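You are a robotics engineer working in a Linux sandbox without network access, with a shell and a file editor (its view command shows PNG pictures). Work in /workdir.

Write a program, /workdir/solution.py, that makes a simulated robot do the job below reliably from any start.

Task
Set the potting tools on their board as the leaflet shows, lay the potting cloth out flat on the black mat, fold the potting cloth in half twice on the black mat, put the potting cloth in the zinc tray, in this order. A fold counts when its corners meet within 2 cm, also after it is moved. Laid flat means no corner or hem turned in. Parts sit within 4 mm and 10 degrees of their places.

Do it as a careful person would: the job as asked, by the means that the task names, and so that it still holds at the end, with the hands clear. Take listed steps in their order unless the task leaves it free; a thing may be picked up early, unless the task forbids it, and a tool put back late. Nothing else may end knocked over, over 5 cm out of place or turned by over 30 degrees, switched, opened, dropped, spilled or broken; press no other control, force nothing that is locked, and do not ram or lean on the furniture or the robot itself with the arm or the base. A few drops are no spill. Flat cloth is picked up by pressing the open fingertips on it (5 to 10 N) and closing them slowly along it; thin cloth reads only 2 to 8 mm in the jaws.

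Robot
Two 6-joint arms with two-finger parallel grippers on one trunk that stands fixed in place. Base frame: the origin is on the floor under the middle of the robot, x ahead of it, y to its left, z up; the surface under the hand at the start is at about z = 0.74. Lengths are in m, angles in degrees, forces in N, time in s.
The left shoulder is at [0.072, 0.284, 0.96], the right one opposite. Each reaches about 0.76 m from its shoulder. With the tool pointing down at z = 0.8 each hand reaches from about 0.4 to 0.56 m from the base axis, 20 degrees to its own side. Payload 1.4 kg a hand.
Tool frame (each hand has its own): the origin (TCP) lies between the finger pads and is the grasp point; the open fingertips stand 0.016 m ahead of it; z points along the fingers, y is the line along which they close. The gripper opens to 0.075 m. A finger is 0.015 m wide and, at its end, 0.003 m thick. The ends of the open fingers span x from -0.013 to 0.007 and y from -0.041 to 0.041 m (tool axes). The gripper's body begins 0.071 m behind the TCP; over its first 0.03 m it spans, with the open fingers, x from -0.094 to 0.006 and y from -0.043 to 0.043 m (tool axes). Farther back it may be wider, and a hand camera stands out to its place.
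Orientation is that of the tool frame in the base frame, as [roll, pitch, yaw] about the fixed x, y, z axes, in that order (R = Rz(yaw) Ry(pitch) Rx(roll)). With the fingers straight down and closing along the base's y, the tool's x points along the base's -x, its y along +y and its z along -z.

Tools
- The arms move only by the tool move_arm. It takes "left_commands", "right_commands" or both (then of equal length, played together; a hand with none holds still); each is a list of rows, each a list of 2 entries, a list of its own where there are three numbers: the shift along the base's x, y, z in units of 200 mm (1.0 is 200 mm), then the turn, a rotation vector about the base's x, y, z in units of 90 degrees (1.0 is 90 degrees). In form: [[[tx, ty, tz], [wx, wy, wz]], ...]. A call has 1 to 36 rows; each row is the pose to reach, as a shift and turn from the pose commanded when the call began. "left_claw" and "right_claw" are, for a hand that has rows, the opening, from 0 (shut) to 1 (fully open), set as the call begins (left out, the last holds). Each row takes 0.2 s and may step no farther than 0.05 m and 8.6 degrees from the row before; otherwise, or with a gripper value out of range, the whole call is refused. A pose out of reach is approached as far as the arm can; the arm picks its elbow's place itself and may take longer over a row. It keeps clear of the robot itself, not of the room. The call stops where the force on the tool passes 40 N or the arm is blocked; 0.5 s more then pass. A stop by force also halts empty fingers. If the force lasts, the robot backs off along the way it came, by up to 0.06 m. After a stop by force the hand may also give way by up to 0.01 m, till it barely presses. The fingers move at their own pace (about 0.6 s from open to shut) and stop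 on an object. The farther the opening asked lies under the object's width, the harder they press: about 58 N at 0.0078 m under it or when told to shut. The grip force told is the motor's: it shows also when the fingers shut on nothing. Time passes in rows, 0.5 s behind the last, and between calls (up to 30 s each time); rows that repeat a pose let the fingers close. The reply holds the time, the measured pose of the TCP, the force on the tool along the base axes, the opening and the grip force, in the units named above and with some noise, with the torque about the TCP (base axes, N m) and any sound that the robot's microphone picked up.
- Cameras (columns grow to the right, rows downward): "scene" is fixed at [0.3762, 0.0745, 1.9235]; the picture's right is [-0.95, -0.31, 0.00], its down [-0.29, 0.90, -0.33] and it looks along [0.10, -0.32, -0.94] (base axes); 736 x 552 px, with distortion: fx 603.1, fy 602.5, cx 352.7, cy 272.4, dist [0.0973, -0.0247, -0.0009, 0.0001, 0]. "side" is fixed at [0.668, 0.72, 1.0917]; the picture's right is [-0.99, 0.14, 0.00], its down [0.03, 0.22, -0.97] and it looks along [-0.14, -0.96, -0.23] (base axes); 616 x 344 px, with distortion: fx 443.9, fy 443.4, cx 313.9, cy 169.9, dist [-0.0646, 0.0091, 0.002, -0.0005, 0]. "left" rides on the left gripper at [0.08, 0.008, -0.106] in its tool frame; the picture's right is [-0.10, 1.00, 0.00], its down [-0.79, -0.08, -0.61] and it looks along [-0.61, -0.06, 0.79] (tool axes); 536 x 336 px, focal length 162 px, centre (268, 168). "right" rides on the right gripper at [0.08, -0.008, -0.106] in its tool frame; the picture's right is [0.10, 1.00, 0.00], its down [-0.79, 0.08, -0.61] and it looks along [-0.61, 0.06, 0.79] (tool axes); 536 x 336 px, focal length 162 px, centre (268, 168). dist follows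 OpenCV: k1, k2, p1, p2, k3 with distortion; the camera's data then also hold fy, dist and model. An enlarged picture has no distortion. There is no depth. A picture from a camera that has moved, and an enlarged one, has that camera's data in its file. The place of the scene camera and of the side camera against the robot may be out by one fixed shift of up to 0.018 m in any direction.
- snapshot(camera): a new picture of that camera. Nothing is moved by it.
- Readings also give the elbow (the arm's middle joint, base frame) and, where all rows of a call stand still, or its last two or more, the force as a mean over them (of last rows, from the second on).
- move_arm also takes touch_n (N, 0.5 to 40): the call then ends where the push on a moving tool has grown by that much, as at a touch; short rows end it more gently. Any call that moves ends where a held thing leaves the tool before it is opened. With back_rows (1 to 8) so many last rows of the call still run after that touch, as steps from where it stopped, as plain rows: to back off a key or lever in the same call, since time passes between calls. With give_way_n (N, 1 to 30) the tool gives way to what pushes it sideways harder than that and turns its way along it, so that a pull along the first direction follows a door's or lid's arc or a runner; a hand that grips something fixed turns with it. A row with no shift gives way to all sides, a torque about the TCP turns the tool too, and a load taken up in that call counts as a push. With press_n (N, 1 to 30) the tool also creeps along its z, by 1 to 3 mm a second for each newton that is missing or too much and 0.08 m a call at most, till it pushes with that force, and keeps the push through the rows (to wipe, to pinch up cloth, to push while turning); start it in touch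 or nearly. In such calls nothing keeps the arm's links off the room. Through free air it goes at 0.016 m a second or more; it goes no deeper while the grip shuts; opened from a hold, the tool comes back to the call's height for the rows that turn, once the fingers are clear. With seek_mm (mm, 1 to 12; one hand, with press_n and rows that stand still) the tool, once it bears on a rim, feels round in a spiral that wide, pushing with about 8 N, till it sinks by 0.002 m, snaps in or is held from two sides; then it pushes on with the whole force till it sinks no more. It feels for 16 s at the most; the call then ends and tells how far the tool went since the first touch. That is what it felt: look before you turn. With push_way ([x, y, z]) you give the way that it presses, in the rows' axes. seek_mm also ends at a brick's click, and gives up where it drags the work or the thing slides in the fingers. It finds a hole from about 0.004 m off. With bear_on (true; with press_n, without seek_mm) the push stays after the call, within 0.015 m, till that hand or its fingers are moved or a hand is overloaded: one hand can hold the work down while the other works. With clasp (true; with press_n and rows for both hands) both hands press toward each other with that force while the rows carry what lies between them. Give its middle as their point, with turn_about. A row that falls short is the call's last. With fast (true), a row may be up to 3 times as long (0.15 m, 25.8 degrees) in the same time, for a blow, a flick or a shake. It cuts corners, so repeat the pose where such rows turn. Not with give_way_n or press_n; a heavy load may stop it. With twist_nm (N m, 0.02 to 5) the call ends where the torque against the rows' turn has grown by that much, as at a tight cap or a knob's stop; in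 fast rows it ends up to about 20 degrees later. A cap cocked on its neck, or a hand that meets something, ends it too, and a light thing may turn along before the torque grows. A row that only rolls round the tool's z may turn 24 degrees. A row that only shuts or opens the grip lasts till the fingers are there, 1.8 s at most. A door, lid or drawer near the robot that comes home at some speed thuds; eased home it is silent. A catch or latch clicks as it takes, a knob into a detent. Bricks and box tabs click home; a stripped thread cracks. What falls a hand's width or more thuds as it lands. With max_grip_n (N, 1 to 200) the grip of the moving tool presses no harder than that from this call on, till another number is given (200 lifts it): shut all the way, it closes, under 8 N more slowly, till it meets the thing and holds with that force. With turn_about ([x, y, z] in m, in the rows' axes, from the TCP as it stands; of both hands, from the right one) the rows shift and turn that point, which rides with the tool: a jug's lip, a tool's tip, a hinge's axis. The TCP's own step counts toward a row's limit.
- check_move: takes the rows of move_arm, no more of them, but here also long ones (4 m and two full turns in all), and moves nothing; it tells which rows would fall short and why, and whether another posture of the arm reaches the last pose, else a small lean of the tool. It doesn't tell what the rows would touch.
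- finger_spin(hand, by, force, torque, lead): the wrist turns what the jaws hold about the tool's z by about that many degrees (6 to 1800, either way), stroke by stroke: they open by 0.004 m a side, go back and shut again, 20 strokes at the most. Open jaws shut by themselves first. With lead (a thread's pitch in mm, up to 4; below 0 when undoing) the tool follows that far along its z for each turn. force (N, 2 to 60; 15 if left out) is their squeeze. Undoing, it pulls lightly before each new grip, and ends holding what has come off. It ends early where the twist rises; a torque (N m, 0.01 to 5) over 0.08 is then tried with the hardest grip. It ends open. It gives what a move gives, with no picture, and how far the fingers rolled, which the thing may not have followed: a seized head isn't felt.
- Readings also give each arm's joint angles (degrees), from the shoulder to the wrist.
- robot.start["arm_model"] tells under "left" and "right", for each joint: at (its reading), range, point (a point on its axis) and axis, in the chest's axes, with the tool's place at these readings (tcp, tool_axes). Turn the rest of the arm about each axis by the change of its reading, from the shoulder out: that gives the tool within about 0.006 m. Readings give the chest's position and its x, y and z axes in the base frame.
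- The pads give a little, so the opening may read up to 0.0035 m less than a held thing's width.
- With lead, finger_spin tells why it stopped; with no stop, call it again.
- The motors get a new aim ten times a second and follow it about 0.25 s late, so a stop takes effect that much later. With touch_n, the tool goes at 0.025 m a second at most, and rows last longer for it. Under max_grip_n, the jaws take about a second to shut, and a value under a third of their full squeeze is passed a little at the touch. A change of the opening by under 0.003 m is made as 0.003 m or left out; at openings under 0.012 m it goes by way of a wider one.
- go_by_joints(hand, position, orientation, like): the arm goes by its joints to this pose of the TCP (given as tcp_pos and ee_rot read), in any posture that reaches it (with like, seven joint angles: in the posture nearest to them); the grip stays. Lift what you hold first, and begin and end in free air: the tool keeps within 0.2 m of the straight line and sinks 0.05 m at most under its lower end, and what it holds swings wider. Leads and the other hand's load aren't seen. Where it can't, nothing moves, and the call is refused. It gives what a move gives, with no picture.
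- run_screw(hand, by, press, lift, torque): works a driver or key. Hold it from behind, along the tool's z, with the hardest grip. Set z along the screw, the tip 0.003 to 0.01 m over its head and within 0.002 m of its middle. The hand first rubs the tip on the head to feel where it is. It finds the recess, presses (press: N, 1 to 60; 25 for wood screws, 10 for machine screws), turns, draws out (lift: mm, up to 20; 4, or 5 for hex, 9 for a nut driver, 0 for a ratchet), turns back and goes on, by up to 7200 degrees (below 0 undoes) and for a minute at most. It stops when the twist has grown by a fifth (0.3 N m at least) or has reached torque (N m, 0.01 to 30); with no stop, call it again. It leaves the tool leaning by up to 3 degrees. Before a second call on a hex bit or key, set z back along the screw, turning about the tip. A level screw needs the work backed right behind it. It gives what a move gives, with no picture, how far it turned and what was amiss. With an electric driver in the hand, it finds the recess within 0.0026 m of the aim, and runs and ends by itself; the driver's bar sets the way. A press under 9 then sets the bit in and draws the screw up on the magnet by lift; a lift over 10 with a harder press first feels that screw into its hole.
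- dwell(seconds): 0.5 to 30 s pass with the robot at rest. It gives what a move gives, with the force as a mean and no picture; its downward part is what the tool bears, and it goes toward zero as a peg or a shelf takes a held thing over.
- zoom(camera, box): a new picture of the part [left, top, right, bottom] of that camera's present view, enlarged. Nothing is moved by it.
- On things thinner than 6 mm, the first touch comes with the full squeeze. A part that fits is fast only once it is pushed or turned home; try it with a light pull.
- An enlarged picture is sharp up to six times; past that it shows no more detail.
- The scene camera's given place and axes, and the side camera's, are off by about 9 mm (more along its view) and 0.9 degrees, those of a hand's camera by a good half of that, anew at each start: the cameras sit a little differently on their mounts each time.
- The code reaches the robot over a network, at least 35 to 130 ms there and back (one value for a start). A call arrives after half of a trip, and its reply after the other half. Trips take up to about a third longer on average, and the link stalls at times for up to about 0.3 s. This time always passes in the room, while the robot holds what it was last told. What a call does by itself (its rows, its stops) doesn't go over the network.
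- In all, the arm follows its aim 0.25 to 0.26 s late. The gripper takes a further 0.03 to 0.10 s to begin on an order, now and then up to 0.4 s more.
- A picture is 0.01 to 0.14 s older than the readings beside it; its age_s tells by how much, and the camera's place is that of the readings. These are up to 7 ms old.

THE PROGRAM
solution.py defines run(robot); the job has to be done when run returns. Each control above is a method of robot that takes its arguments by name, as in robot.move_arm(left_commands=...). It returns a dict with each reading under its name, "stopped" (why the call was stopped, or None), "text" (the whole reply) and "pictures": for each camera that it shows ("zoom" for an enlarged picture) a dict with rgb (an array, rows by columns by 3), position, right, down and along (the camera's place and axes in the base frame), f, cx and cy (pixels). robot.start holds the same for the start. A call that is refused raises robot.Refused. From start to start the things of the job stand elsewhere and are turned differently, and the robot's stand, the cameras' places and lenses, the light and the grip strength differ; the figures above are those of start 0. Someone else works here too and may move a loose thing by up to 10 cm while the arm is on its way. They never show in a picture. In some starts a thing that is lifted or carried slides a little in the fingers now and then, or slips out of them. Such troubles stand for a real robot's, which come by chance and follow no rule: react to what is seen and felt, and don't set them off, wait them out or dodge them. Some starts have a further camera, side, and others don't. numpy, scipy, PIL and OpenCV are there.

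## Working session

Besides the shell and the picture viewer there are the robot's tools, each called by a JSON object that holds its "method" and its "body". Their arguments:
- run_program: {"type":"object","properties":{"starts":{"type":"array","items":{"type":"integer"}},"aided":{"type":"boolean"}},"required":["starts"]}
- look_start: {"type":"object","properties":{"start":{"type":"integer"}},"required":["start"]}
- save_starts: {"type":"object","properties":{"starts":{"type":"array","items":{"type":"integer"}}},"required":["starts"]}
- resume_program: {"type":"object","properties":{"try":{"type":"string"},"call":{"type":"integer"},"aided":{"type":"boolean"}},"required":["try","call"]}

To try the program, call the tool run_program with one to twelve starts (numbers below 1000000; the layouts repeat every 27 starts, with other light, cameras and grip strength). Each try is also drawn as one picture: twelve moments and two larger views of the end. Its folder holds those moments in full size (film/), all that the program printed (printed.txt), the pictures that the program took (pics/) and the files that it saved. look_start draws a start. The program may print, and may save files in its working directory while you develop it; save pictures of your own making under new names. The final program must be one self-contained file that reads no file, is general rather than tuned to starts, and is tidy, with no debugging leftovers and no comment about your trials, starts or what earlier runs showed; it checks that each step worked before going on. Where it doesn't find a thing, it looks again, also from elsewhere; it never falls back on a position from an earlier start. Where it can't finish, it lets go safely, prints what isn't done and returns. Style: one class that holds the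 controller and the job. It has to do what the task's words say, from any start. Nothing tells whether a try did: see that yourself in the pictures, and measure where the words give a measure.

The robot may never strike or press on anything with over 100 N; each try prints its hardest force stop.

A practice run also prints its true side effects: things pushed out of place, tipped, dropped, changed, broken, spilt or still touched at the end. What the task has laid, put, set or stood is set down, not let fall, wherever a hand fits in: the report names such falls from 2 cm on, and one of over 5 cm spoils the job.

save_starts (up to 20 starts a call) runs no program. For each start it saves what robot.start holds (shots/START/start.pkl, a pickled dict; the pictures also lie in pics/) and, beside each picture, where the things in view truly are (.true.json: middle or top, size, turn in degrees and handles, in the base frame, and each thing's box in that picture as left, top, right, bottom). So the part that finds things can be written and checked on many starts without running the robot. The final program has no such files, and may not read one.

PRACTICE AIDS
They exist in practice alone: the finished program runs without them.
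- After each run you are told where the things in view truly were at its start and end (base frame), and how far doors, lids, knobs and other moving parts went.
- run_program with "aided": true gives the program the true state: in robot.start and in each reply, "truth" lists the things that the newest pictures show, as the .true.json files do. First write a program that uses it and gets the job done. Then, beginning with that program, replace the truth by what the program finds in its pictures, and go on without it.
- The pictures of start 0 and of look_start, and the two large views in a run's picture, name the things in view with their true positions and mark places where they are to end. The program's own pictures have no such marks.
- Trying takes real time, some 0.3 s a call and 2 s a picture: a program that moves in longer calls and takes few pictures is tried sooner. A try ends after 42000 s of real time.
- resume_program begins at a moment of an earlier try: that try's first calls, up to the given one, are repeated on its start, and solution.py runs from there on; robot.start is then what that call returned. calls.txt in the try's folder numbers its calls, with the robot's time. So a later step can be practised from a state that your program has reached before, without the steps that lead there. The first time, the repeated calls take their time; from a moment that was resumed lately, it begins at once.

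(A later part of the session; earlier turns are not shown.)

{"method": "run_program", "body": {"starts": [108,109,110,111,112,113,115,117,118,119,120,122], "aided": true}}

```text
start 108: the program ran to its end; ended at 2341 s after 1383 calls; force stops 0; side effects: none; picture: runs/088_start108/film.png
truly, at the start (base frame, m): tool board middle [0.71, -0.031, 0.75], turned -32.0 degrees; red mini spade middle [0.221, -0.808, 0.753], turned 48.0 degrees; yellow mini rake middle [0.1, -0.701, 0.754], turned 48.0 degrees; blue mini brush middle [0.26, -0.845, 0.753], turned 48.0 degrees; purple mini dibber middle [0.139, -0.737, 0.753], turned 48.0 degrees; white mini fork middle [0.181, -0.772, 0.753], turned 48.0 degrees; squeeze bottle middle [0.295, -0.699, 0.807], turned -42.0 degrees; air blower middle [0.35, -0.749, 0.8], turned -42.0 degrees; sealed powder tub middle [0.24, -0.65, 0.767], turned -42.0 degrees; twine spool middle [0.185, -0.601, 0.769], turned -42.0 degrees; potting cloth middle [0.306, -0.308, 0.765], its own corners [[0.324, -0.184, 0.75], [0.304, -0.301, 0.743], [0.292, -0.449, 0.743], [0.31, -0.214, 0.779]], 21% lying open; black mat top [0.379, -0.308, 0.742], turned -135.0 degrees; kit tray top [0.211, -0.738, 0.744], turned -42.0 degrees; zinc tray middle [0.211, -0.738, 0.748], turned -42.0 degrees
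truly, at the end (base frame, m): tool board middle [0.593, 0.075, 0.75], turned -22.0 degrees; red mini spade middle [0.531, -0.06, 0.763], turned -22.0 degrees; yellow mini rake middle [0.544, -0.026, 0.764], turned -22.0 degrees; blue mini brush middle [0.562, 0.013, 0.763], turned -22.0 degrees; purple mini dibber middle [0.577, 0.05, 0.763], turned -22.0 degrees; white mini fork middle [0.592, 0.086, 0.763], turned -22.0 degrees; squeeze bottle middle [0.607, 0.216, 0.811], turned -23.0 degrees; air blower middle [0.685, 0.184, 0.804], turned -24.0 degrees; sealed powder tub middle [0.578, 0.151, 0.772], turned -23.0 degrees; twine spool middle [0.657, 0.12, 0.773], turned -22.0 degrees; potting cloth middle [0.303, -0.355, 0.745], its own corners [[0.226, -0.173, 0.743], [0.23, -0.523, 0.752], [0.429, -0.549, 0.743], [0.445, -0.179, 0.743]], 76% lying open; black mat top [0.379, -0.308, 0.742], turned -135.0 degrees; kit tray top [0.211, -0.738, 0.744], turned -42.0 degrees; zinc tray middle [0.211, -0.738, 0.748], turned -42.0 degrees

start 109: the program ran to its end; ended at 858 s after 634 calls; force stops 0; side effects: none; picture: runs/088_start109/film.png
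truly, at the start (base frame, m): tool board middle [0.442, 0.427, 0.751], turned -147.0 degrees; red mini spade middle [0.462, -0.362, 0.753], turned -13.0 degrees; yellow mini rake middle [0.497, -0.204, 0.754], turned -13.0 degrees; blue mini brush middle [0.448, -0.414, 0.753], turned -13.0 degrees; purple mini dibber middle [0.484, -0.256, 0.753], turned -13.0 degrees; white mini fork middle [0.474, -0.309, 0.753], turned -13.0 degrees; squeeze bottle middle [0.593, -0.374, 0.807], turned -103.0 degrees; air blower middle [0.576, -0.446, 0.8], turned -103.0 degrees; sealed powder tub middle [0.609, -0.302, 0.767], turned -103.0 degrees; twine spool middle [0.625, -0.23, 0.769], turned -103.0 degrees; potting cloth middle [0.44, 0.089, 0.764], its own corners [[0.339, 0.162, 0.743], [0.428, 0.092, 0.743], [0.546, 0.012, 0.743], [0.366, 0.131, 0.77]], 20% lying open; black mat top [0.436, 0.1, 0.742], turned -90.0 degrees; kit tray top [0.518, -0.319, 0.744], turned -103.0 degrees; zinc tray middle [0.518, -0.319, 0.748], turned -103.0 degrees
truly, at the end (base frame, m): tool board middle [0.426, 0.449, 0.751], turned -146.0 degrees; red mini spade middle [0.349, 0.577, 0.763], turned -146.0 degrees; yellow mini rake middle [0.372, 0.544, 0.766], turned -146.0 degrees; blue mini brush middle [0.395, 0.512, 0.764], turned -147.0 degrees; purple mini dibber middle [0.416, 0.478, 0.764], turned -147.0 degrees; white mini fork middle [0.436, 0.445, 0.764], turned -146.0 degrees; squeeze bottle middle [0.536, 0.361, 0.813], turned 34.0 degrees; air blower middle [0.468, 0.313, 0.806], turned 30.0 degrees; sealed powder tub middle [0.499, 0.418, 0.773], turned 35.0 degrees; twine spool middle [0.428, 0.371, 0.775], turned 30.0 degrees; potting cloth middle [0.44,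 0.089, 0.764], its own corners [[0.339, 0.162, 0.743], [0.428, 0.092, 0.743], [0.546, 0.012, 0.743], [0.366, 0.131, 0.77]], 20% lying open; black mat top [0.436, 0.1, 0.742], turned -90.0 degrees; kit tray top [0.518, -0.319, 0.744], turned -103.0 degrees

start 110: the program ran to its end; ended at 1576 s after 967 calls; force stops 0; side effects: none; picture: runs/088_start110/film.png
truly, at the start (base frame, m): tool board middle [0.337, 0.545, 0.751], turned -30.0 degrees; red mini spade middle [0.58, -0.22, 0.754], turned 157.0 degrees; yellow mini rake middle [0.519, -0.37, 0.755], turned 157.0 degrees; blue mini brush middle [0.603, -0.17, 0.754], turned 157.0 degrees; purple mini dibber middle [0.54, -0.32, 0.754], turned 158.0 degrees; white mini fork middle [0.559, -0.269, 0.754], turned 158.0 degrees; squeeze bottle middle [0.453, -0.186, 0.808], turned 67.0 degrees; air blower middle [0.482, -0.117, 0.802], turned 67.0 degrees; sealed powder tub middle [0.425, -0.254, 0.769], turned 67.0 degrees; twine spool middle [0.397, -0.322, 0.77], turned 67.0 degrees; potting cloth middle [0.363, 0.199, 0.772], its own corners [[0.261, 0.248, 0.748], [0.362, 0.195, 0.743], [0.501, 0.137, 0.744], [0.282, 0.238, 0.779]], 18% lying open; black mat top [0.386, 0.15, 0.742], turned -90.0 degrees; kit tray top [0.518, -0.252, 0.745], turned 67.0 degrees; zinc tray middle [0.518, -0.252, 0.749], turned 67.0 degrees
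truly, at the end (base frame, m): tool board middle [0.348, 0.567, 0.751], turned -31.0 degrees; red mini spade middle [0.266, 0.442, 0.765], turned -31.0 degrees; yellow mini rake middle [0.284, 0.475, 0.766], turned -31.0 degrees; blue mini brush middle [0.307, 0.511, 0.764], turned -32.0 degrees; purple mini dibber middle [0.326, 0.544, 0.764], turned -31.0 degrees; white mini fork middle [0.349, 0.578, 0.764], turned -32.0 degrees; squeeze bottle middle [0.382, 0.705, 0.811], turned -33.0 degrees; air blower middle [0.453, 0.662, 0.804], turned -32.0 degrees; sealed powder tub middle [0.346, 0.647, 0.772], turned -31.0 degrees; twine spool middle [0.417, 0.603, 0.774], turned -32.0 degrees; potting cloth middle [0.506, -0.259, 0.748], its own corners [[0.468, -0.141, 0.747], [0.473, -0.142, 0.751], [0.474, -0.136, 0.749], [0.475, -0.135, 0.747]], 27% lying open; black mat top [0.386, 0.15, 0.742], turned -90.0 degrees; kit tray top [0.52, -0.253, 0.745], turned 70.0 degrees

start 111: the program ran to its end; ended at 1350 s after 849 calls; force stops 0; side effects: none; picture: runs/088_start111/film.png
truly, at the start (base frame, m): tool board middle [0.325, 0.517, 0.751], turned 158.0 degrees; red mini spade middle [0.553, -0.136, 0.755], turned -165.0 degrees; yellow mini rake middle [0.597, -0.292, 0.755], turned -165.0 degrees; blue mini brush middle [0.54, -0.084, 0.755], turned -165.0 degrees; purple mini dibber middle [0.583, -0.24, 0.754], turned -165.0 degrees; white mini fork middle [0.567, -0.189, 0.754], turned -165.0 degrees; squeeze bottle middle [0.431, -0.188, 0.808], turned 105.0 degrees; air blower middle [0.412, -0.116, 0.802], turned 105.0 degrees; sealed powder tub middle [0.451, -0.259, 0.768], turned 105.0 degrees; twine spool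 middle [0.471, -0.331, 0.769], turned 105.0 degrees; potting cloth middle [0.403, 0.189, 0.764], its own corners [[0.318, 0.282, 0.751], [0.393, 0.177, 0.743], [0.482, 0.076, 0.743], [0.383, 0.258, 0.777]], 20% lying open; black mat top [0.386, 0.15, 0.742], turned -90.0 degrees; kit tray top [0.523, -0.2, 0.745], turned 105.0 degrees; zinc tray middle [0.523, -0.2, 0.749], turned 105.0 degrees
truly, at the end (base frame, m): tool board middle [0.337, 0.55, 0.751], turned 158.0 degrees; red mini spade middle [0.398, 0.686, 0.763], turned 158.0 degrees; yellow mini rake middle [0.384, 0.648, 0.765], turned 158.0 degrees; blue mini brush middle [0.372, 0.613, 0.764], turned 158.0 degrees; purple mini dibber middle [0.353, 0.574, 0.764], turned 158.0 degrees; white mini fork middle [0.338, 0.538, 0.764], turned 159.0 degrees; squeeze bottle middle [0.326, 0.407, 0.813], turned 155.0 degrees; air blower middle [0.248, 0.438, 0.806], turned 157.0 degrees; sealed powder tub middle [0.352, 0.472, 0.773], turned 156.0 degrees; twine spool middle [0.274, 0.504, 0.774], turned 156.0 degrees; potting cloth middle [0.519, -0.196, 0.748], its own corners [[0.558, -0.077, 0.747], [0.552, -0.079, 0.747], [0.55, -0.077, 0.755], [0.565, -0.08, 0.757]], 27% lying open; black mat top [0.386, 0.15, 0.742], turned -90.0 degrees; kit tray top [0.521, -0.201, 0.745], turned 106.0 degrees

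start 112: the program ran to its end; ended at 2322 s after 1353 calls; force stops 1, the hardest at 40 N; side effects: potting cloth is still touched; picture: runs/088_start112/film.png
truly, at the start (base frame, m): tool board middle [0.463, 0.447, 0.751], turned 4.0 degrees; red mini spade middle [0.459, -0.204, 0.754], turned -76.0 degrees; yellow mini rake middle [0.616, -0.163, 0.756], turned -76.0 degrees; blue mini brush middle [0.406, -0.216, 0.754], turned -76.0 degrees; purple mini dibber middle [0.563, -0.176, 0.755], turned -76.0 degrees; white mini fork middle [0.512, -0.191, 0.755], turned -76.0 degrees; squeeze bottle middle [0.508, -0.327, 0.808], turned -166.0 degrees; air blower middle [0.437, -0.345, 0.8], turned -166.0 degrees; sealed powder tub middle [0.58, -0.308, 0.768], turned -166.0 degrees; twine spool middle [0.651, -0.289, 0.77], turned -166.0 degrees; potting cloth middle [0.575, 0.129, 0.765], its own corners [[0.484, 0.213, 0.751], [0.563, 0.134, 0.743], [0.667, 0.026, 0.743], [0.54, 0.199, 0.773]], 20% lying open; black mat top [0.536, 0.1, 0.742], turned -90.0 degrees; kit tray top [0.523, -0.235, 0.745], turned -166.0 degrees; zinc tray middle [0.523, -0.235, 0.749], turned -166.0 degrees
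truly, at the end (base frame, m): tool board middle [0.46, 0.485, 0.751], turned 4.0 degrees; red mini spade middle [0.464, 0.335, 0.765], turned 4.0 degrees; yellow mini rake middle [0.46, 0.375, 0.766], turned 4.0 degrees; blue mini brush middle [0.457, 0.416, 0.764], turned 3.0 degrees; purple mini dibber middle [0.455, 0.453, 0.764], turned 4.0 degrees; white mini fork middle [0.455, 0.495, 0.764], turned 4.0 degrees; squeeze bottle middle [0.409, 0.618, 0.811], turned 2.0 degrees; air blower middle [0.494, 0.625, 0.804], turned 5.0 degrees; sealed powder tub middle [0.413, 0.548, 0.772], turned 5.0 degrees; twine spool middle [0.497, 0.553, 0.774], turned 5.0 degrees; potting cloth middle [0.465, 0.084, 0.785], its own corners [[0.547, -0.044, 0.743], [0.298, 0.066, 0.679], [0.43, 0.302, 0.743], [0.624, 0.126, 0.834]], 59% lying open; black mat top [0.536, 0.1, 0.742], turned -90.0 degrees; kit tray top [0.548, -0.347, 0.744], turned -165.0 degrees; zinc tray middle [0.548, -0.347, 0.748], turned -165.0 degrees; leaflet middle [0.87, 0.444, 0.873], turned -87.0 degrees

start 113: the program ran to its end; ended at 1439 s after 876 calls; force stops 0; side effects: none; picture: runs/088_start113/film.png
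truly, at the start (base frame, m): tool board middle [0.352, 0.422, 0.751], turned -26.0 degrees; red mini spade middle [0.494, -0.272, 0.754], turned -134.0 degrees; yellow mini rake middle [0.611, -0.384, 0.755], turned -134.0 degrees; blue mini brush middle [0.457, -0.233, 0.755], turned -134.0 degrees; purple mini dibber middle [0.573, -0.346, 0.754], turned -134.0 degrees; white mini fork middle [0.533, -0.31, 0.754], turned -134.0 degrees; squeeze bottle middle [0.416, -0.378, 0.808], turned 136.0 degrees; air blower middle [0.363, -0.326, 0.801], turned 136.0 degrees; sealed powder tub middle [0.469, -0.429, 0.768], turned 136.0 degrees; twine spool middle [0.522, -0.48, 0.769], turned 136.0 degrees; potting cloth middle [0.349, 0.037, 0.763], its own corners [[0.289, 0.14, 0.751], [0.339, 0.056, 0.743], [0.389, -0.115, 0.743], [0.301, 0.125, 0.767]], 20% lying open; black mat top [0.386, 0.05, 0.742], turned -90.0 degrees; kit tray top [0.501, -0.342, 0.745], turned 136.0 degrees; zinc tray middle [0.501, -0.342, 0.749], turned 136.0 degrees
truly, at the end (base frame, m): tool board middle [0.373, 0.457, 0.751], turned -27.0 degrees; red mini spade middle [0.3, 0.327, 0.765], turned -26.0 degrees; yellow mini rake middle [0.317, 0.362, 0.766], turned -27.0 degrees; blue mini brush middle [0.333, 0.396, 0.765], turned -27.0 degrees; purple mini dibber middle [0.354, 0.431, 0.764], turned -27.0 degrees; white mini fork middle [0.373, 0.466, 0.764], turned -28.0 degrees; squeeze bottle middle [0.396, 0.597, 0.811], turned -27.0 degrees; air blower middle [0.47, 0.559, 0.804], turned -27.0 degrees; sealed powder tub middle [0.366, 0.536, 0.772], turned -21.0 degrees; twine spool middle [0.441, 0.498, 0.774], turned -34.0 degrees; potting cloth middle [0.508, -0.339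, 0.748], its own corners [[0.504, -0.216, 0.747], [0.511, -0.215, 0.747], [0.511, -0.213, 0.749], [0.502, -0.217, 0.751]], 28% lying open; black mat top [0.386, 0.05, 0.742], turned -90.0 degrees; kit tray top [0.51, -0.345, 0.745], turned 137.0 degrees

start 115: the program ran to its end; ended at 2088 s after 1410 calls; force stops 0; side effects: none; picture: runs/088_start115/film.png
truly, at the start (base frame, m): tool board middle [0.513, 0.44, 0.751], turned 73.0 degrees; red mini spade middle [0.514, -0.367, 0.753], turned 74.0 degrees; yellow mini rake middle [0.357, -0.325, 0.754], turned 74.0 degrees; blue mini brush middle [0.565, -0.384, 0.753], turned 74.0 degrees; purple mini dibber middle [0.409, -0.34, 0.753], turned 74.0 degrees; white mini fork middle [0.462, -0.352, 0.753], turned 74.0 degrees; squeeze bottle middle [0.532, -0.237, 0.807], turned -16.0 degrees; air blower middle [0.604, -0.257, 0.8], turned -16.0 degrees; sealed powder tub middle [0.461, -0.217, 0.767], turned -16.0 degrees; twine spool middle [0.39, -0.197, 0.769], turned -16.0 degrees; potting cloth middle [0.507, 0.081, 0.77], its own corners [[0.405, 0.145, 0.771], [0.497, 0.084, 0.743], [0.609, 0.014, 0.743], [0.423, 0.128, 0.775]], 18% lying open; black mat top [0.486, 0.15, 0.742], turned -90.0 degrees; kit tray top [0.474, -0.309, 0.744], turned -16.0 degrees; zinc tray middle [0.474, -0.309, 0.748], turned -16.0 degrees
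truly, at the end (base frame, m): tool board middle [0.512, 0.441, 0.751], turned 73.0 degrees; red mini spade middle [0.654, 0.393, 0.765], turned 74.0 degrees; yellow mini rake middle [0.613, 0.404, 0.766], turned 73.0 degrees; blue mini brush middle [0.576, 0.413, 0.765], turned 74.0 degrees; purple mini dibber middle [0.538, 0.426, 0.765], turned 73.0 degrees; white mini fork middle [0.5, 0.439, 0.764], turned 73.0 degrees; squeeze bottle middle [0.369, 0.439, 0.812], turned 74.0 degrees; air blower middle [0.395, 0.52, 0.805], turned 71.0 degrees; sealed powder tub middle [0.436, 0.419, 0.773], turned 126.0 degrees; twine spool middle [0.46, 0.499, 0.774], turned 71.0 degrees; potting cloth middle [0.467, -0.307, 0.747], its own corners [[0.412, -0.196, 0.747], [0.413, -0.197, 0.753], [0.416, -0.191, 0.753], [0.416, -0.192, 0.751]], 27% lying open; black mat top [0.486, 0.15, 0.742], turned -90.0 degrees; kit tray top [0.471, -0.313, 0.744], turned -15.0 degrees

start 117: the program ran to its end; ended at 1755 s after 1058 calls; force stops 0; side effects: none; picture: runs/088_start117/film.png
truly, at the start (base frame, m): tool board middle [0.521, 0.43, 0.752], turned 169.0 degrees; red mini spade middle [0.52, -0.365, 0.753], turned 73.0 degrees; yellow mini rake middle [0.365, -0.318, 0.754], turned 73.0 degrees; blue mini brush middle [0.571, -0.383, 0.753], turned 73.0 degrees; purple mini dibber middle [0.416, -0.334, 0.753], turned 73.0 degrees; white mini fork middle [0.469, -0.349, 0.753], turned 73.0 degrees; squeeze bottle middle [0.543, -0.236, 0.807], turned -17.0 degrees; air blower middle [0.613, -0.258, 0.8], turned -17.0 degrees; sealed powder tub middle [0.472, -0.214, 0.767], turned -17.0 degrees; twine spool middle [0.401, -0.191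, 0.769], turned -17.0 degrees; potting cloth middle [0.445, 0.136, 0.766], its own corners [[0.351, 0.218, 0.743], [0.434, 0.151, 0.743], [0.53, 0.026, 0.744], [0.39, 0.205, 0.759]], 19% lying open; kit tray top [0.482, -0.306, 0.744], turned -17.0 degrees; zinc tray middle [0.482, -0.306, 0.748], turned -17.0 degrees
truly, at the end (base frame, m): tool board middle [0.532, 0.455, 0.751], turned 173.0 degrees; red mini spade middle [0.556, 0.605, 0.763], turned 173.0 degrees; yellow mini rake middle [0.551, 0.564, 0.765], turned 174.0 degrees; blue mini brush middle [0.549, 0.526, 0.764], turned 173.0 degrees; purple mini dibber middle [0.541, 0.486, 0.764], turned 173.0 degrees; white mini fork middle [0.536, 0.447, 0.764], turned 173.0 degrees; squeeze bottle middle [0.557, 0.317, 0.813], turned 173.0 degrees; air blower middle [0.474, 0.328, 0.806], turned 171.0 degrees; sealed powder tub middle [0.565, 0.386, 0.773], turned 172.0 degrees; twine spool middle [0.482, 0.397, 0.775], turned 168.0 degrees; potting cloth middle [0.476, -0.302, 0.748], its own corners [[0.442, -0.178, 0.751], [0.438, -0.178, 0.745], [0.414, -0.194, 0.746], [0.415, -0.202, 0.754]], 28% lying open; black mat top [0.486, 0.15, 0.742], turned -90.0 degrees; kit tray top [0.482, -0.306, 0.744], turned -17.0 degrees

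start 118: the program ran to its end; ended at 2284 s after 1366 calls; force stops 0; side effects: none; picture: runs/088_start118/film.png
truly, at the start (base frame, m): tool board middle [0.452, 0.5, 0.751], turned 11.0 degrees; red mini spade middle [0.416, -0.09, 0.754], turned -85.0 degrees; yellow mini rake middle [0.577, -0.075, 0.756], turned -85.0 degrees; blue mini brush middle [0.362, -0.092, 0.754], turned -85.0 degrees; purple mini dibber middle [0.523, -0.079, 0.755], turned -85.0 degrees; white mini fork middle [0.469, -0.086, 0.755], turned -85.0 degrees; squeeze bottle middle [0.443, -0.219, 0.807], turned -175.0 degrees; air blower middle [0.37, -0.225, 0.8], turned -175.0 degrees; sealed powder tub middle [0.517, -0.212, 0.768], turned -175.0 degrees; twine spool middle [0.591, -0.206, 0.77], turned -175.0 degrees; potting cloth middle [0.389, 0.174, 0.764], its own corners [[0.319, 0.276, 0.745], [0.376, 0.201, 0.743], [0.467, 0.073, 0.743], [0.32, 0.233, 0.773]], 20% lying open; black mat top [0.436, 0.2, 0.742], turned -90.0 degrees; kit tray top [0.473, -0.13, 0.745], turned -175.0 degrees; zinc tray middle [0.473, -0.13, 0.749], turned -175.0 degrees
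truly, at the end (base frame, m): tool board middle [0.47, 0.513, 0.751], turned 12.0 degrees; red mini spade middle [0.496, 0.367, 0.765], turned 12.0 degrees; yellow mini rake middle [0.486, 0.406, 0.766], turned 12.0 degrees; blue mini brush middle [0.476, 0.445, 0.765], turned 12.0 degrees; purple mini dibber middle [0.47, 0.485, 0.765], turned 12.0 degrees; white mini fork middle [0.463, 0.524, 0.764], turned 12.0 degrees; squeeze bottle middle [0.4, 0.638, 0.811], turned 15.0 degrees; air blower middle [0.481, 0.655, 0.804], turned 12.0 degrees; sealed powder tub middle [0.416, 0.571, 0.772], turned 12.0 degrees; twine spool middle [0.496, 0.589, 0.774], turned 13.0 degrees; potting cloth middle [0.473, -0.218, 0.747], its own corners [[0.391, -0.128, 0.745], [0.395, -0.119, 0.745], [0.392, -0.12, 0.747], [0.395, -0.129, 0.75]], 27% lying open; black mat top [0.436, 0.2, 0.742], turned -90.0 degrees; kit tray top [0.479, -0.212, 0.744], turned -174.0 degrees

start 119: the program ran to its end; ended at 1807 s after 1226 calls; force stops 1, the hardest at 40 N; side effects: none; picture: runs/088_start119/film.png
truly, at the start (base frame, m): tool board middle [0.431, 0.502, 0.751], turned -140.0 degrees; red mini spade middle [0.599, -0.289, 0.754], turned 140.0 degrees; yellow mini rake middle [0.496, -0.414, 0.755], turned 140.0 degrees; blue mini brush middle [0.636, -0.249, 0.754], turned 140.0 degrees; purple mini dibber middle [0.531, -0.373, 0.754], turned 140.0 degrees; white mini fork middle [0.564, -0.33, 0.754], turned 140.0 degrees; squeeze bottle middle [0.489, -0.219, 0.808], turned 50.0 degrees; air blower middle [0.536, -0.162, 0.802], turned 50.0 degrees; sealed powder tub middle [0.441, -0.275, 0.769], turned 50.0 degrees; twine spool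 middle [0.393, -0.332, 0.77], turned 50.0 degrees; potting cloth middle [0.427, 0.146, 0.763], its own corners [[0.363, 0.236, 0.753], [0.424, 0.151, 0.743], [0.502, 0.017, 0.743], [0.423, 0.231, 0.748]], 18% lying open; black mat top [0.436, 0.1, 0.742], turned -90.0 degrees; kit tray top [0.53, -0.301, 0.745], turned 50.0 degrees; zinc tray middle [0.53, -0.301, 0.749], turned 50.0 degrees
truly, at the end (base frame, m): tool board middle [0.431, 0.503, 0.751], turned -140.0 degrees; red mini spade middle [0.341, 0.622, 0.763], turned -141.0 degrees; yellow mini rake middle [0.365, 0.592, 0.765], turned -140.0 degrees; blue mini brush middle [0.394, 0.561, 0.764], turned -139.0 degrees; purple mini dibber middle [0.417, 0.532, 0.764], turned -140.0 degrees; white mini fork middle [0.441, 0.5, 0.764], turned -140.0 degrees; squeeze bottle middle [0.549, 0.426, 0.812], turned -142.0 degrees; air blower middle [0.484, 0.371, 0.806], turned -140.0 degrees; sealed powder tub middle [0.506, 0.48, 0.773], turned -140.0 degrees; twine spool middle [0.44, 0.424, 0.774], turned -91.0 degrees; potting cloth middle [0.505, -0.3, 0.748], its own corners [[0.499, -0.175, 0.747], [0.5, -0.178, 0.752], [0.507, -0.173, 0.753], [0.506, -0.174, 0.747]], 27% lying open; black mat top [0.436, 0.1, 0.742], turned -90.0 degrees; kit tray top [0.515, -0.306, 0.745], turned 51.0 degrees

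start 120: the program ran to its end; ended at 2341 s after 1636 calls; force stops 2, the hardest at 40 N; side effects: none; picture: runs/088_start120/film.png
truly, at the start (base frame, m): tool board middle [0.394, 0.416, 0.751], turned 128.0 degrees; red mini spade middle [0.436, -0.219, 0.754], turned -123.0 degrees; yellow mini rake middle [0.574, -0.305, 0.755], turned -123.0 degrees; blue mini brush middle [0.392, -0.188, 0.755], turned -123.0 degrees; purple mini dibber middle [0.528, -0.276, 0.754], turned -123.0 degrees; white mini fork middle [0.482, -0.249, 0.754], turned -123.0 degrees; squeeze bottle middle [0.381, -0.339, 0.808], turned 147.0 degrees; air blower middle [0.318, -0.299, 0.801], turned 147.0 degrees; sealed powder tub middle [0.443, -0.378, 0.768], turned 147.0 degrees; twine spool middle [0.505, -0.418, 0.769], turned 147.0 degrees; potting cloth middle [0.521, 0.046, 0.768], its own corners [[0.431, 0.112, 0.759], [0.511, 0.044, 0.743], [0.631, -0.031, 0.746], [0.46, 0.081, 0.789]], 18% lying open; black mat top [0.436, 0.1, 0.742], turned -90.0 degrees; kit tray top [0.457, -0.287, 0.745], turned 147.0 degrees; zinc tray middle [0.457, -0.287, 0.749], turned 147.0 degrees
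truly, at the end (base frame, m): tool board middle [0.375, 0.487, 0.751], turned 126.0 degrees; red mini spade middle [0.496, 0.571, 0.764], turned 126.0 degrees; yellow mini rake middle [0.465, 0.547, 0.765], turned 127.0 degrees; blue mini brush middle [0.435, 0.521, 0.764], turned 128.0 degrees; purple mini dibber middle [0.403, 0.497, 0.764], turned 126.0 degrees; white mini fork middle [0.37, 0.477, 0.764], turned 125.0 degrees; squeeze bottle middle [0.289, 0.372, 0.813], turned 122.0 degrees; air blower middle [0.242, 0.439, 0.805], turned 124.0 degrees; sealed powder tub middle [0.348, 0.414, 0.773], turned 125.0 degrees; twine spool middle [0.296, 0.48, 0.774], turned 125.0 degrees; potting cloth middle [0.405, -0.358, 0.749], its own corners [[0.363, -0.172, 0.75], [0.36, -0.169, 0.748], [0.568, -0.407, 0.745], [0.567, -0.412, 0.746]], 46% lying open; black mat top [0.436, 0.1, 0.742], turned -90.0 degrees; kit tray top [0.411, -0.367, 0.744], turned 148.0 degrees

start 122: the program ran to its end; ended at 2371 s after 1508 calls; force stops 4, the hardest at 71 N; side effects: none; picture: runs/088_start122/film.png
truly, at the start (base frame, m): tool board middle [0.468, 0.238, 0.751], turned -7.0 degrees; red mini spade middle [0.476, -0.426, 0.753], turned -112.0 degrees; yellow mini rake middle [0.627, -0.484, 0.754], turned -112.0 degrees; blue mini brush middle [0.426, -0.404, 0.753], turned -112.0 degrees; purple mini dibber middle [0.577, -0.464, 0.753], turned -112.0 degrees; white mini fork middle [0.526, -0.446, 0.753], turned -112.0 degrees; squeeze bottle middle [0.443, -0.553, 0.807], turned 158.0 degrees; air blower middle [0.375, -0.526, 0.8], turned 158.0 degrees; sealed powder tub middle [0.512, -0.581, 0.767], turned 158.0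 degrees; twine spool middle [0.581, -0.608, 0.769], turned 158.0 degrees; potting cloth middle [0.546, -0.122, 0.766], its own corners [[0.459, -0.045, 0.765], [0.528, -0.105, 0.743], [0.641, -0.213, 0.743], [0.498, -0.048, 0.78]], 19% lying open; black mat top [0.486, -0.05, 0.742], turned -90.0 degrees; kit tray top [0.509, -0.488, 0.744], turned 158.0 degrees; zinc tray middle [0.509, -0.488, 0.748], turned 158.0 degrees
truly, at the end (base frame, m): tool board middle [0.47, 0.262, 0.751], turned -8.0 degrees; red mini spade middle [0.445, 0.116, 0.765], turned -8.0 degrees; yellow mini rake middle [0.447, 0.157, 0.766], turned -8.0 degrees; blue mini brush middle [0.452, 0.196, 0.765], turned -8.0 degrees; purple mini dibber middle [0.459, 0.236, 0.765], turned -8.0 degrees; white mini fork middle [0.468, 0.275, 0.764], turned -8.0 degrees; squeeze bottle middle [0.449, 0.404, 0.811], turned -9.0 degrees; air blower middle [0.531, 0.393, 0.804], turned -9.0 degrees; sealed powder tub middle [0.439, 0.335, 0.772], turned -9.0 degrees; twine spool middle [0.519, 0.323, 0.774], turned -8.0 degrees; potting cloth middle [0.511, -0.49, 0.747], its own corners [[0.487, -0.367, 0.747], [0.486, -0.365, 0.745], [0.473, -0.372, 0.745], [0.477, -0.373, 0.748]], 27% lying open; black mat top [0.486, -0.05, 0.742], turned -90.0 degrees; kit tray top [0.51, -0.488, 0.744], turned 158.0 degrees
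```

```bash
cd /workdir; python sm.py runs/088_*; for d in runs/088_*; do echo == $d; grep -h "^ITEMS\|^END\|UNDONE\|CRASH\|INTERRUPTED" $d/dev.txt | cut -c1-420; done
```

```text
_start108 <items 839> R0:.21 R1:.23 R2:.49 S4[s137>s135] R7:.74 S3[s129>s78] R11:.85 S5[s121>s138] R17:.65 S2[s168>s84] R20:.81 S5[s121>s79] R26:.78 S4[s148>s82] R31:.68 R32:.58 S5[s103>s76] R38:.76 S2[s148>s73] R41:.82 S3[s120>s69] R45:.84 S5[s120>s75] R51:.75
_start109 
_start110 <items 873> R0:.18 R1:.37 R2:.56 R3:.58 R4:.64 S4[s80>s4] <flat 1276> <fold1 1323> <strip 1407> <fold2 1477>
_start111 <items 715> R0:.19 R1:.58 R2:.65 S5[s64>m3] <flat 994> <fold1 1042> <strip 1149> <fold2 1213>
_start112 <items 819> R0:.19 R1:.24 R2:.48 S9[s53>m4] <flat 1169> <fold1 1220> <strip 1455> <strip 1782> <strip 1980> R57:.44 R58:.48 R59:.27 R60:.52
_start113 <items 848> R0:.20 R1:.58 R2:.65 S3[s41>m5] <flat 1113> <fold1 1162> <strip 1246> <fold2 1320>
_start115 <items 1409> R0:.19 R1:.65 R2:.60 S8[s65>n6] <flat 1772> <fold1 1820> <strip 1902> <fold2 1971>
_start117 <items 813> R0:.19 R1:.31 R2:.26 R3:.45 R4:.76 S6[s119>m4] <flat 1311> <fold1 1357> <strip 1437> <strip 1570> <fold2 1632>
_start118 <items 649> R0:.19 R1:.32 R2:.44 R3:.45 R4:.51 R5:.46 R6:.39 R7:.68 R8:.54 R9:.52 R10:.41 R11:.41 R12:.51 R13:.48 R14:.30 R15:.47 R16:.31 R17:.28 R18:.59 S6[s81>d7] <flat 1927> <fold1 1975> <strip 2048> <fold2 2120>
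_start119 <items 1218> R0:.18 S1[s56>s56] R2:.89 S1[s57>s57] R4:.91 S3[s74>m4] <flat 1468> <fold1 1519> <strip 1632> <fold2 1698>
_start120 <items 840> R0:.18 R1:.39 R2:.62 S4[s58>s4] <flat 1124> <fold1 1168> <strip 1253> <fold2 1315> R59:.23 R60:.23 R61:.23 R62:.23 R63:.23 R64:.23 R65:.23 R66:.23
_start122 <items 1120> R0:.19 R1:.23 R2:.21 R3:.27 R4:.57 S1[s56>s56] R6:.82 S8[s134>n24] R15:.97 R16:.73 S5[s76>s6] <flat 1929> <fold1 1978> <strip 2104> <fold2 2170>
== runs/088_start108
ITEMS ['[ 3.5 -0.5 -0.8] -2 tilt 0', '[ 3.2 -0.  -0.8] -1 tilt 0', '[ 1.5 -0.3 -0.8] -0 tilt 0', '[ 0.6 -1.2 -0.3] -1 tilt 0', '[ 1.  -1.2 -0.8] -0 tilt 0', '[ 2.5 -0.2 -0.8] -0 tilt 0', '[ 3.  -0.1 -0.8] -0 tilt 0', '[-0.1 -3.  -0.8] -0 tilt 0', '[-0.4  0.6 -0.8] -0 tilt 0'] intr -0.001 -0.048 [ 0.116 -0.106 -0.   ] [0.    0.003 0.   ]
CRASH ^^^^
UNDONE None
END ['[ 3.5 -0.5 -0.8] -2 tilt 0', '[ 3.2 -0.  -0.8] -1 tilt 0', '[ 1.5 -0.3 -0.8] -0 tilt 0', '[ 0.6 -1.2 -0.3] -1 tilt 0', '[ 1.  -1.2 -0.8] -0 tilt 0', '[ 2.5 -0.2 -0.8] -0 tilt 0', '[ 3.  -0.1 -0.8] -0 tilt 0', '[-0.1 -3.  -0.8] -0 tilt 0', '[-0.4  0.6 -0.8] -0 tilt 0'] [ 0.116 -0.106 -0.   ] [0.003 0.003 0.   ] {}
== runs/088_start109
UNDONE ['setting the tools on their board', 'laying out and folding the cloth and putting it in the tray']
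END ['[0.2 0.2 1.2] 176 tilt 0', '[ 1.  -1.5  1.2] -180 tilt 0', '[ 1.  -0.2  1.2] 176 tilt 0', '[-0.2  0.5  0.7] -179 tilt 0', '[-0.1 -2.1  0.2] -0 tilt 0', '[ 0.1 -0.1  0.2] -1 tilt 0', '[-1.  -0.   0.2] -1 tilt 0', '[-0.9  0.  -2.8] -0 tilt 176', '[-1.2 -0.2 -0.8] -0 tilt 0'] [ 0.015 -0.022  0.   ] [-0.002 -0.003  0.   ] {'01': [89, -70, 0], '03': [27, -31, 27], '13': [-62, 39, 27]}
== runs/088_start110
ITEMS ['[ 0.1 -0.5 -0.8] -1 tilt 0', '[ 1.1 -0.2 -0.8] -2 tilt 0', '[-0.4  0.4  0.2] -1 tilt 0', '[ 0.1  1.5 -0.3] -0 tilt 0', '[ 1.2 -0.5  0.2] -1 tilt 0', '[ 1.  -2.   0.2] -0 tilt 0', '[2.2 0.4 0.2] -1 tilt 0', '[ 0.  -2.8  0.2] -0 tilt 0', '[ 0.6 -0.4  0.2] -0 tilt 0'] intr 0.004 -0.020 [-0.012 -0.021  0.   ] [0.018 0.045 0.   ]
UNDONE []
END ['[ 0.1 -0.5 -0.8] -1 tilt 0', '[ 1.1 -0.2 -0.8] -2 tilt 0', '[-0.4  0.4  0.2] -1 tilt 0', '[ 0.1  1.5 -0.3] -0 tilt 0', '[ 1.2 -0.5  0.2] -1 tilt 0', '[ 1.  -2.   0.2] -0 tilt 0', '[2.2 0.4 0.2] -1 tilt 0', '[ 0.  -2.8  0.2] -0 tilt 0', '[ 0.6 -0.4  0.2] -0 tilt 0'] [-0.012 -0.021  0.   ] [-0.002 -0.     0.   ] LAYERS s [-3, 0, 0, 1] out [-6, -1, 0, -9] z [9, 7, 5, 5] MAX 9 ADJ 9
== runs/088_start111
ITEMS ['[-0.4  1.2  1.2] -1 tilt 0', '[-0.4  0.7  1.2] -3 tilt 0', '[0.2 0.3 0.2] -2 tilt 0', '[-0.1  0.7  0.7] -2 tilt 0', '[ 0.6 -0.8  0.2] 1 tilt 0', '[2.2 0.8 0.2] -0 tilt 0', '[-0.4 -2.5  0.2] -0 tilt 0', '[ 0.6  0.5 -0.8] -0 tilt 0', '[ 0.9  0.1 -0.8] -0 tilt 0'] intr 0.020 -0.027 [-0.012 -0.033 -0.   ] [-0.025  0.083  0.   ]
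UNDONE []
END ['[-0.4  1.2  1.2] -1 tilt 0', '[-0.4  0.7  1.2] -3 tilt 0', '[0.2 0.3 0.2] -2 tilt 0', '[-0.1  0.7  0.7] -2 tilt 0', '[ 0.6 -0.8  0.2] 1 tilt 0', '[2.2 0.8 0.2] -0 tilt 0', '[-0.4 -2.5  0.2] -0 tilt 0', '[ 0.6  0.5 -0.8] -0 tilt 0', '[ 0.9  0.1 -0.8] -0 tilt 0'] [-0.012 -0.033 -0.   ] [0.007 0.003 0.   ] LAYERS s [8, -7, 0, 6] out [-1, -2, 0, -3] z [13, 15, 5, 5] MAX 16 ADJ 15
== runs/088_start112
ITEMS ['[ 2.7  1.3 -0.8] 1 tilt 0', '[ 1.4  0.2 -0.8] -2 tilt 0', '[ 0.7 -0.7  0.2] 1 tilt 0', '[ 0.5  0.1 -0.3] 1 tilt 0', '[ 1.7 -0.7  0.2] 0 tilt 0', '[ 0.8 -2.6  0.2] 0 tilt 0', '[0.7 0.9 0.2] -1 tilt 0', '[-0.2 -0.7  1.2] 0 tilt 0', '[ 0.  -0.9  1.2] 0 tilt 0'] intr 0.020 -0.043 [ 0.003 -0.038  0.   ] [-0.027  0.11   0.   ]
CRASH len(held) == 2 else None
UNDONE None
END ['[ 2.7  1.3 -0.8] 1 tilt 0', '[ 1.4  0.2 -0.8] -2 tilt 0', '[ 0.7 -0.7  0.2] 1 tilt 0', '[ 0.5  0.1 -0.3] 1 tilt 0', '[ 1.7 -0.7  0.2] 0 tilt 0', '[ 0.8 -2.6  0.2] 0 tilt 0', '[0.7 0.9 0.2] -1 tilt 0', '[-0.2 -0.7  1.2] 0 tilt 0', '[ 0.  -0.9  1.2] 0 tilt 0'] [ 0.003 -0.037 -0.   ] [-0.027  0.108  0.   ] {}
== runs/088_start113
ITEMS ['[-0.9 -1.1 -0.8] -0 tilt 0', '[-0.1 -0.8 -0.8] -0 tilt 0', '[1.  1.4 0.2] -7 tilt 0', '[ 0.9  1.2 -0.3] 6 tilt 0', '[ 1.9 -2.4  0.2] -1 tilt 0', '[ 2.9 -2.8  0.2] -0 tilt 0', '[ 0.6 -3.5  0.2] -0 tilt 3', '[ 0.7 -1.1  0.2] -0 tilt 0', '[ 0.5 -0.6  1.2] 1 tilt 0'] intr 0.014 -0.023 [-0.02  -0.035 -0.   ] [0.068 0.07  0.   ]
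UNDONE []
END ['[-0.9 -1.1 -0.8] -0 tilt 0', '[-0.1 -0.8 -0.8] -0 tilt 0', '[1.  1.4 0.2] -7 tilt 0', '[ 0.9  1.2 -0.3] 6 tilt 0', '[ 1.9 -2.4  0.2] -1 tilt 0', '[ 2.9 -2.8  0.2] -0 tilt 0', '[ 0.6 -3.5  0.2] -0 tilt 3', '[ 0.7 -1.1  0.2] -0 tilt 0', '[ 0.5 -0.6  1.2] 1 tilt 0'] [-0.021 -0.036  0.   ] [-0.01   0.003  0.   ] LAYERS s [5, 1, 0, 5] out [-7, 1, 0, -5] z [9, 7, 5, 5] MAX 10 ADJ 10
== runs/088_start115
ITEMS ['[ 0.3 -1.   0.2] -2 tilt 1', '[-0.7  0.2  0.2] 1 tilt 1', '[-0.7  0.7  0.2] -2 tilt 1', '[-0.3  0.2  0.7] 53 tilt 1', '[ 0.6 -0.1  0.2] 0 tilt 1', '[ 1.3 -0.2  0.2] 0 tilt 1', '[ 0.4 -0.9  0.2] 1 tilt 1', '[1.6 1.6 0.2] 0 tilt 3', '[ 2.1 -1.4  0.2] 1 tilt 1'] intr 0.072 -0.081 [ 0.002 -0.001 -0.   ] [0.008 0.03  0.   ]
UNDONE []
END ['[ 0.3 -1.   0.2] -2 tilt 1', '[-0.7  0.2  0.2] 1 tilt 1', '[-0.7  0.7  0.2] -2 tilt 1', '[-0.3  0.2  0.7] 53 tilt 1', '[ 0.6 -0.1  0.2] 0 tilt 1', '[ 1.3 -0.2  0.2] 0 tilt 1', '[ 0.4 -0.9  0.2] 1 tilt 1', '[1.6 1.6 0.2] 0 tilt 3', '[ 2.1 -1.4  0.2] 1 tilt 1'] [ 0.002 -0.001 -0.   ] [ 0.005 -0.     0.   ] LAYERS s [0, 1, 0, 1] out [-6, 1, 0, -5] z [11, 11, 9, 5] MAX 9 ADJ 7
== runs/088_start117
ITEMS ['[0.7 0.1 1.2] -2 tilt 0', '[0.  0.8 1.2] 1 tilt 0', '[1.2 0.6 0.2] -2 tilt 0', '[-0.3 -0.8  0.7] -1 tilt 0', '[ 0.7 -1.2  0.2] 1 tilt 0', '[ 2.5 -0.4  0.2] 1 tilt 0', '[ 1.2 -1.9  0.2] -1 tilt 0', '[ 2.7  0.  -0.8] 1 tilt 0', '[ 2.1 -3.7 -1.8] 0 tilt 9'] intr 0.033 -0.040 [-0.001 -0.097 -0.   ] [0. 0. 0.]
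UNDONE []
END ['[ 1.1 -2.9  1.2] -2 tilt 0', '[ 1.4 -2.1  1.2] 0 tilt 0', '[ 1.6 -2.3  1.2] -5 tilt 0', '[ 1.8 -1.5  0.7] -1 tilt 0', '[ 1.1 -3.5  0.2] 0 tilt 0', '[ 2.8 -2.9  0.2] 0 tilt 0', '[ 0.3 -3.5  0.2] 0 tilt 0', '[ 1.9 -2.1 -0.8] 1 tilt 0', '[ 1.  -2.8 -0.8] 0 tilt 0'] [-0.01  -0.026 -0.   ] [-0.005  0.003  0.   ] LAYERS s [18, -4, 0, 20] out [-28, 1, 0, -20] z [12, 9, 3, 4] MAX 36 ADJ 36
== runs/088_start118
ITEMS ['[-0.4 -0.3 -0.8] -1 tilt 0', '[ 2.3  0.3 -0.8] 2 tilt 0', '[1.4 0.1 0.2] 1 tilt 0', '[ 1.2  2.2 -0.3] -2 tilt 0', '[1.2 1.1 0.2] 0 tilt 0', '[0.5 0.9 0.2] 0 tilt 0', '[ 0.1 -0.1  0.2] -1 tilt 0', '[-0.5 -0.5  1.2] 0 tilt 0', '[-0.3 -1.5  1.2] 0 tilt 0'] intr 0.020 -0.027 [ 0.018 -0.094  0.   ] [0.   0.08 0.  ]
UNDONE ['putting board and tray back in their places']
END ['[-0.7  0.6 -0.8] -0 tilt 0', '[ 0.5  0.8 -0.8] 3 tilt 0', '[0.2 2.9 0.2] 1 tilt 0', '[ 2.2  2.  -0.3] -0 tilt 0', '[1.4 1.2 0.2] -0 tilt 0', '[2.2 1.6 0.2] -0 tilt 0', '[0.2 1.2 1.2] -0 tilt 0', '[0.9 1.  1.2] -0 tilt 0', '[1.6 0.8 1.2] -0 tilt 0'] [-0.019 -0.014  0.   ] [0.   0.08 0.  ] LAYERS s [-6, 2, 0, -2] out [-8, -3, 0, -10] z [8, 5, 3, 3] MAX 11 ADJ 10
== runs/088_start119
ITEMS ['[ 3.2 -0.8  1.2] -0 tilt 0', '[ 2.1 -1.2  0.2] -2 tilt 0', '[2.9 0.3 0.2] 49 tilt 0', '[ 0.3 -0.2  0.7] -0 tilt 0', '[ 0.3 -2.3  0.2] -0 tilt 0', '[ 0.1 -2.2 -3.8] -0 tilt 45', '[-0.4  0.2 -0.8] 1 tilt 0', '[ 0.9 -1.6 -0.8] -0 tilt 0', '[-1.   0.6 -0.8] -1 tilt 0'] intr 0.014 -0.029 [-0. -0. -0.] [0.045 0.07  0.   ]
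UNDONE []
END ['[ 3.2 -0.8  1.2] -0 tilt 0', '[ 2.1 -1.2  0.2] -2 tilt 0', '[2.9 0.3 0.2] 49 tilt 0', '[ 0.3 -0.2  0.7] -0 tilt 0', '[ 0.3 -2.3  0.2] -0 tilt 0', '[ 0.1 -2.2 -3.8] -0 tilt 45', '[-0.4  0.2 -0.8] 1 tilt 0', '[ 0.9 -1.6 -0.8] -0 tilt 0', '[-1.   0.6 -0.8] -1 tilt 0'] [-0. -0. -0.] [0.015 0.003 0.   ] LAYERS s [2, 0, 0, 5] out [-7, 1, 0, -5] z [10, 11, 5, 5] MAX 10 ADJ 9
== runs/088_start120
ITEMS ['[-1.7 -0.2  0.2] -2 tilt 0', '[0.5 1.2 1.2] -4 tilt 0', '[-0.2  2.   0.2] -1 tilt 0', '[-0.2 -1.2  0.7] -1 tilt 0', '[ 0.9 -0.5  0.2] -1 tilt 0', '[-0.4  0.5  0.2] -0 tilt 0', '[ 0.8 -0.6 -0.8] 2 tilt 0', '[ 3.1  0.4 -0.8] 1 tilt 0', '[ 3.3  1.7 -0.8] -0 tilt 1'] intr 0.016 -0.027 [ 0.02  -0.071  0.   ] [0.048 0.07  0.   ]
CRASH self.gap(hand) < 0.009 or attempt == 2):
UNDONE None
END ['[-1.7 -0.2  0.2] -2 tilt 0', '[0.5 1.2 1.2] -4 tilt 0', '[-0.2  2.   0.2] -1 tilt 0', '[-0.2 -1.2  0.7] -1 tilt 0', '[ 0.9 -0.5  0.2] -1 tilt 0', '[-0.4  0.5  0.2] -0 tilt 0', '[ 0.8 -0.6 -0.8] 2 tilt 0', '[ 3.1  0.4 -0.8] 1 tilt 0', '[ 3.3  1.7 -0.8] -0 tilt 1'] [ 0.02  -0.071 -0.   ] [0.053 0.07  0.   ] {'01': [-3, 3, -2], '23': [-1, -5, 1]}
== runs/088_start122
ITEMS ['[ 0.3  1.1 -0.8] -0 tilt 0', '[-1.2 -0.8 -0.8] -0 tilt 0', '[-0.7 -0.8  0.2] 1 tilt 0', '[ 0.7 -2.3 -0.3] 1 tilt 0', '[ 1.9 -3.5  0.2] -0 tilt 0', '[ 1.1 -0.7  0.2] -1 tilt 0', '[ 1.1 -0.7  0.2] -0 tilt 0', '[1.5 1.1 0.2] -0 tilt 2', '[4.2 0.2 1.2] -0 tilt 1'] intr 0.019 -0.017 [-0.014 -0.102  0.   ] [-0.003 -0.003  0.   ]
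UNDONE []
END ['[ 1.2  2.2 -0.8] -1 tilt 0', '[ 2.4  1.7 -0.8] -1 tilt 0', '[-1.   1.2  0.2] -0 tilt 0', '[ 2.1  2.  -0.3] -1 tilt 0', '[2.2 1.6 0.2] -0 tilt 0', '[0.7 1.7 0.2] -0 tilt 0', '[-0.1  1.1  1.2] -0 tilt 0', '[-0.7  1.8  1.2] -0 tilt 0', '[2.1 0.9 1.2] -0 tilt 0'] [-0.001 -0.024 -0.   ] [-0.003 -0.003  0.   ] LAYERS s [3, -2, 0, 7] out [-12, -1, 0, -13] z [6, 5, 3, 3] MAX 15 ADJ 15
```

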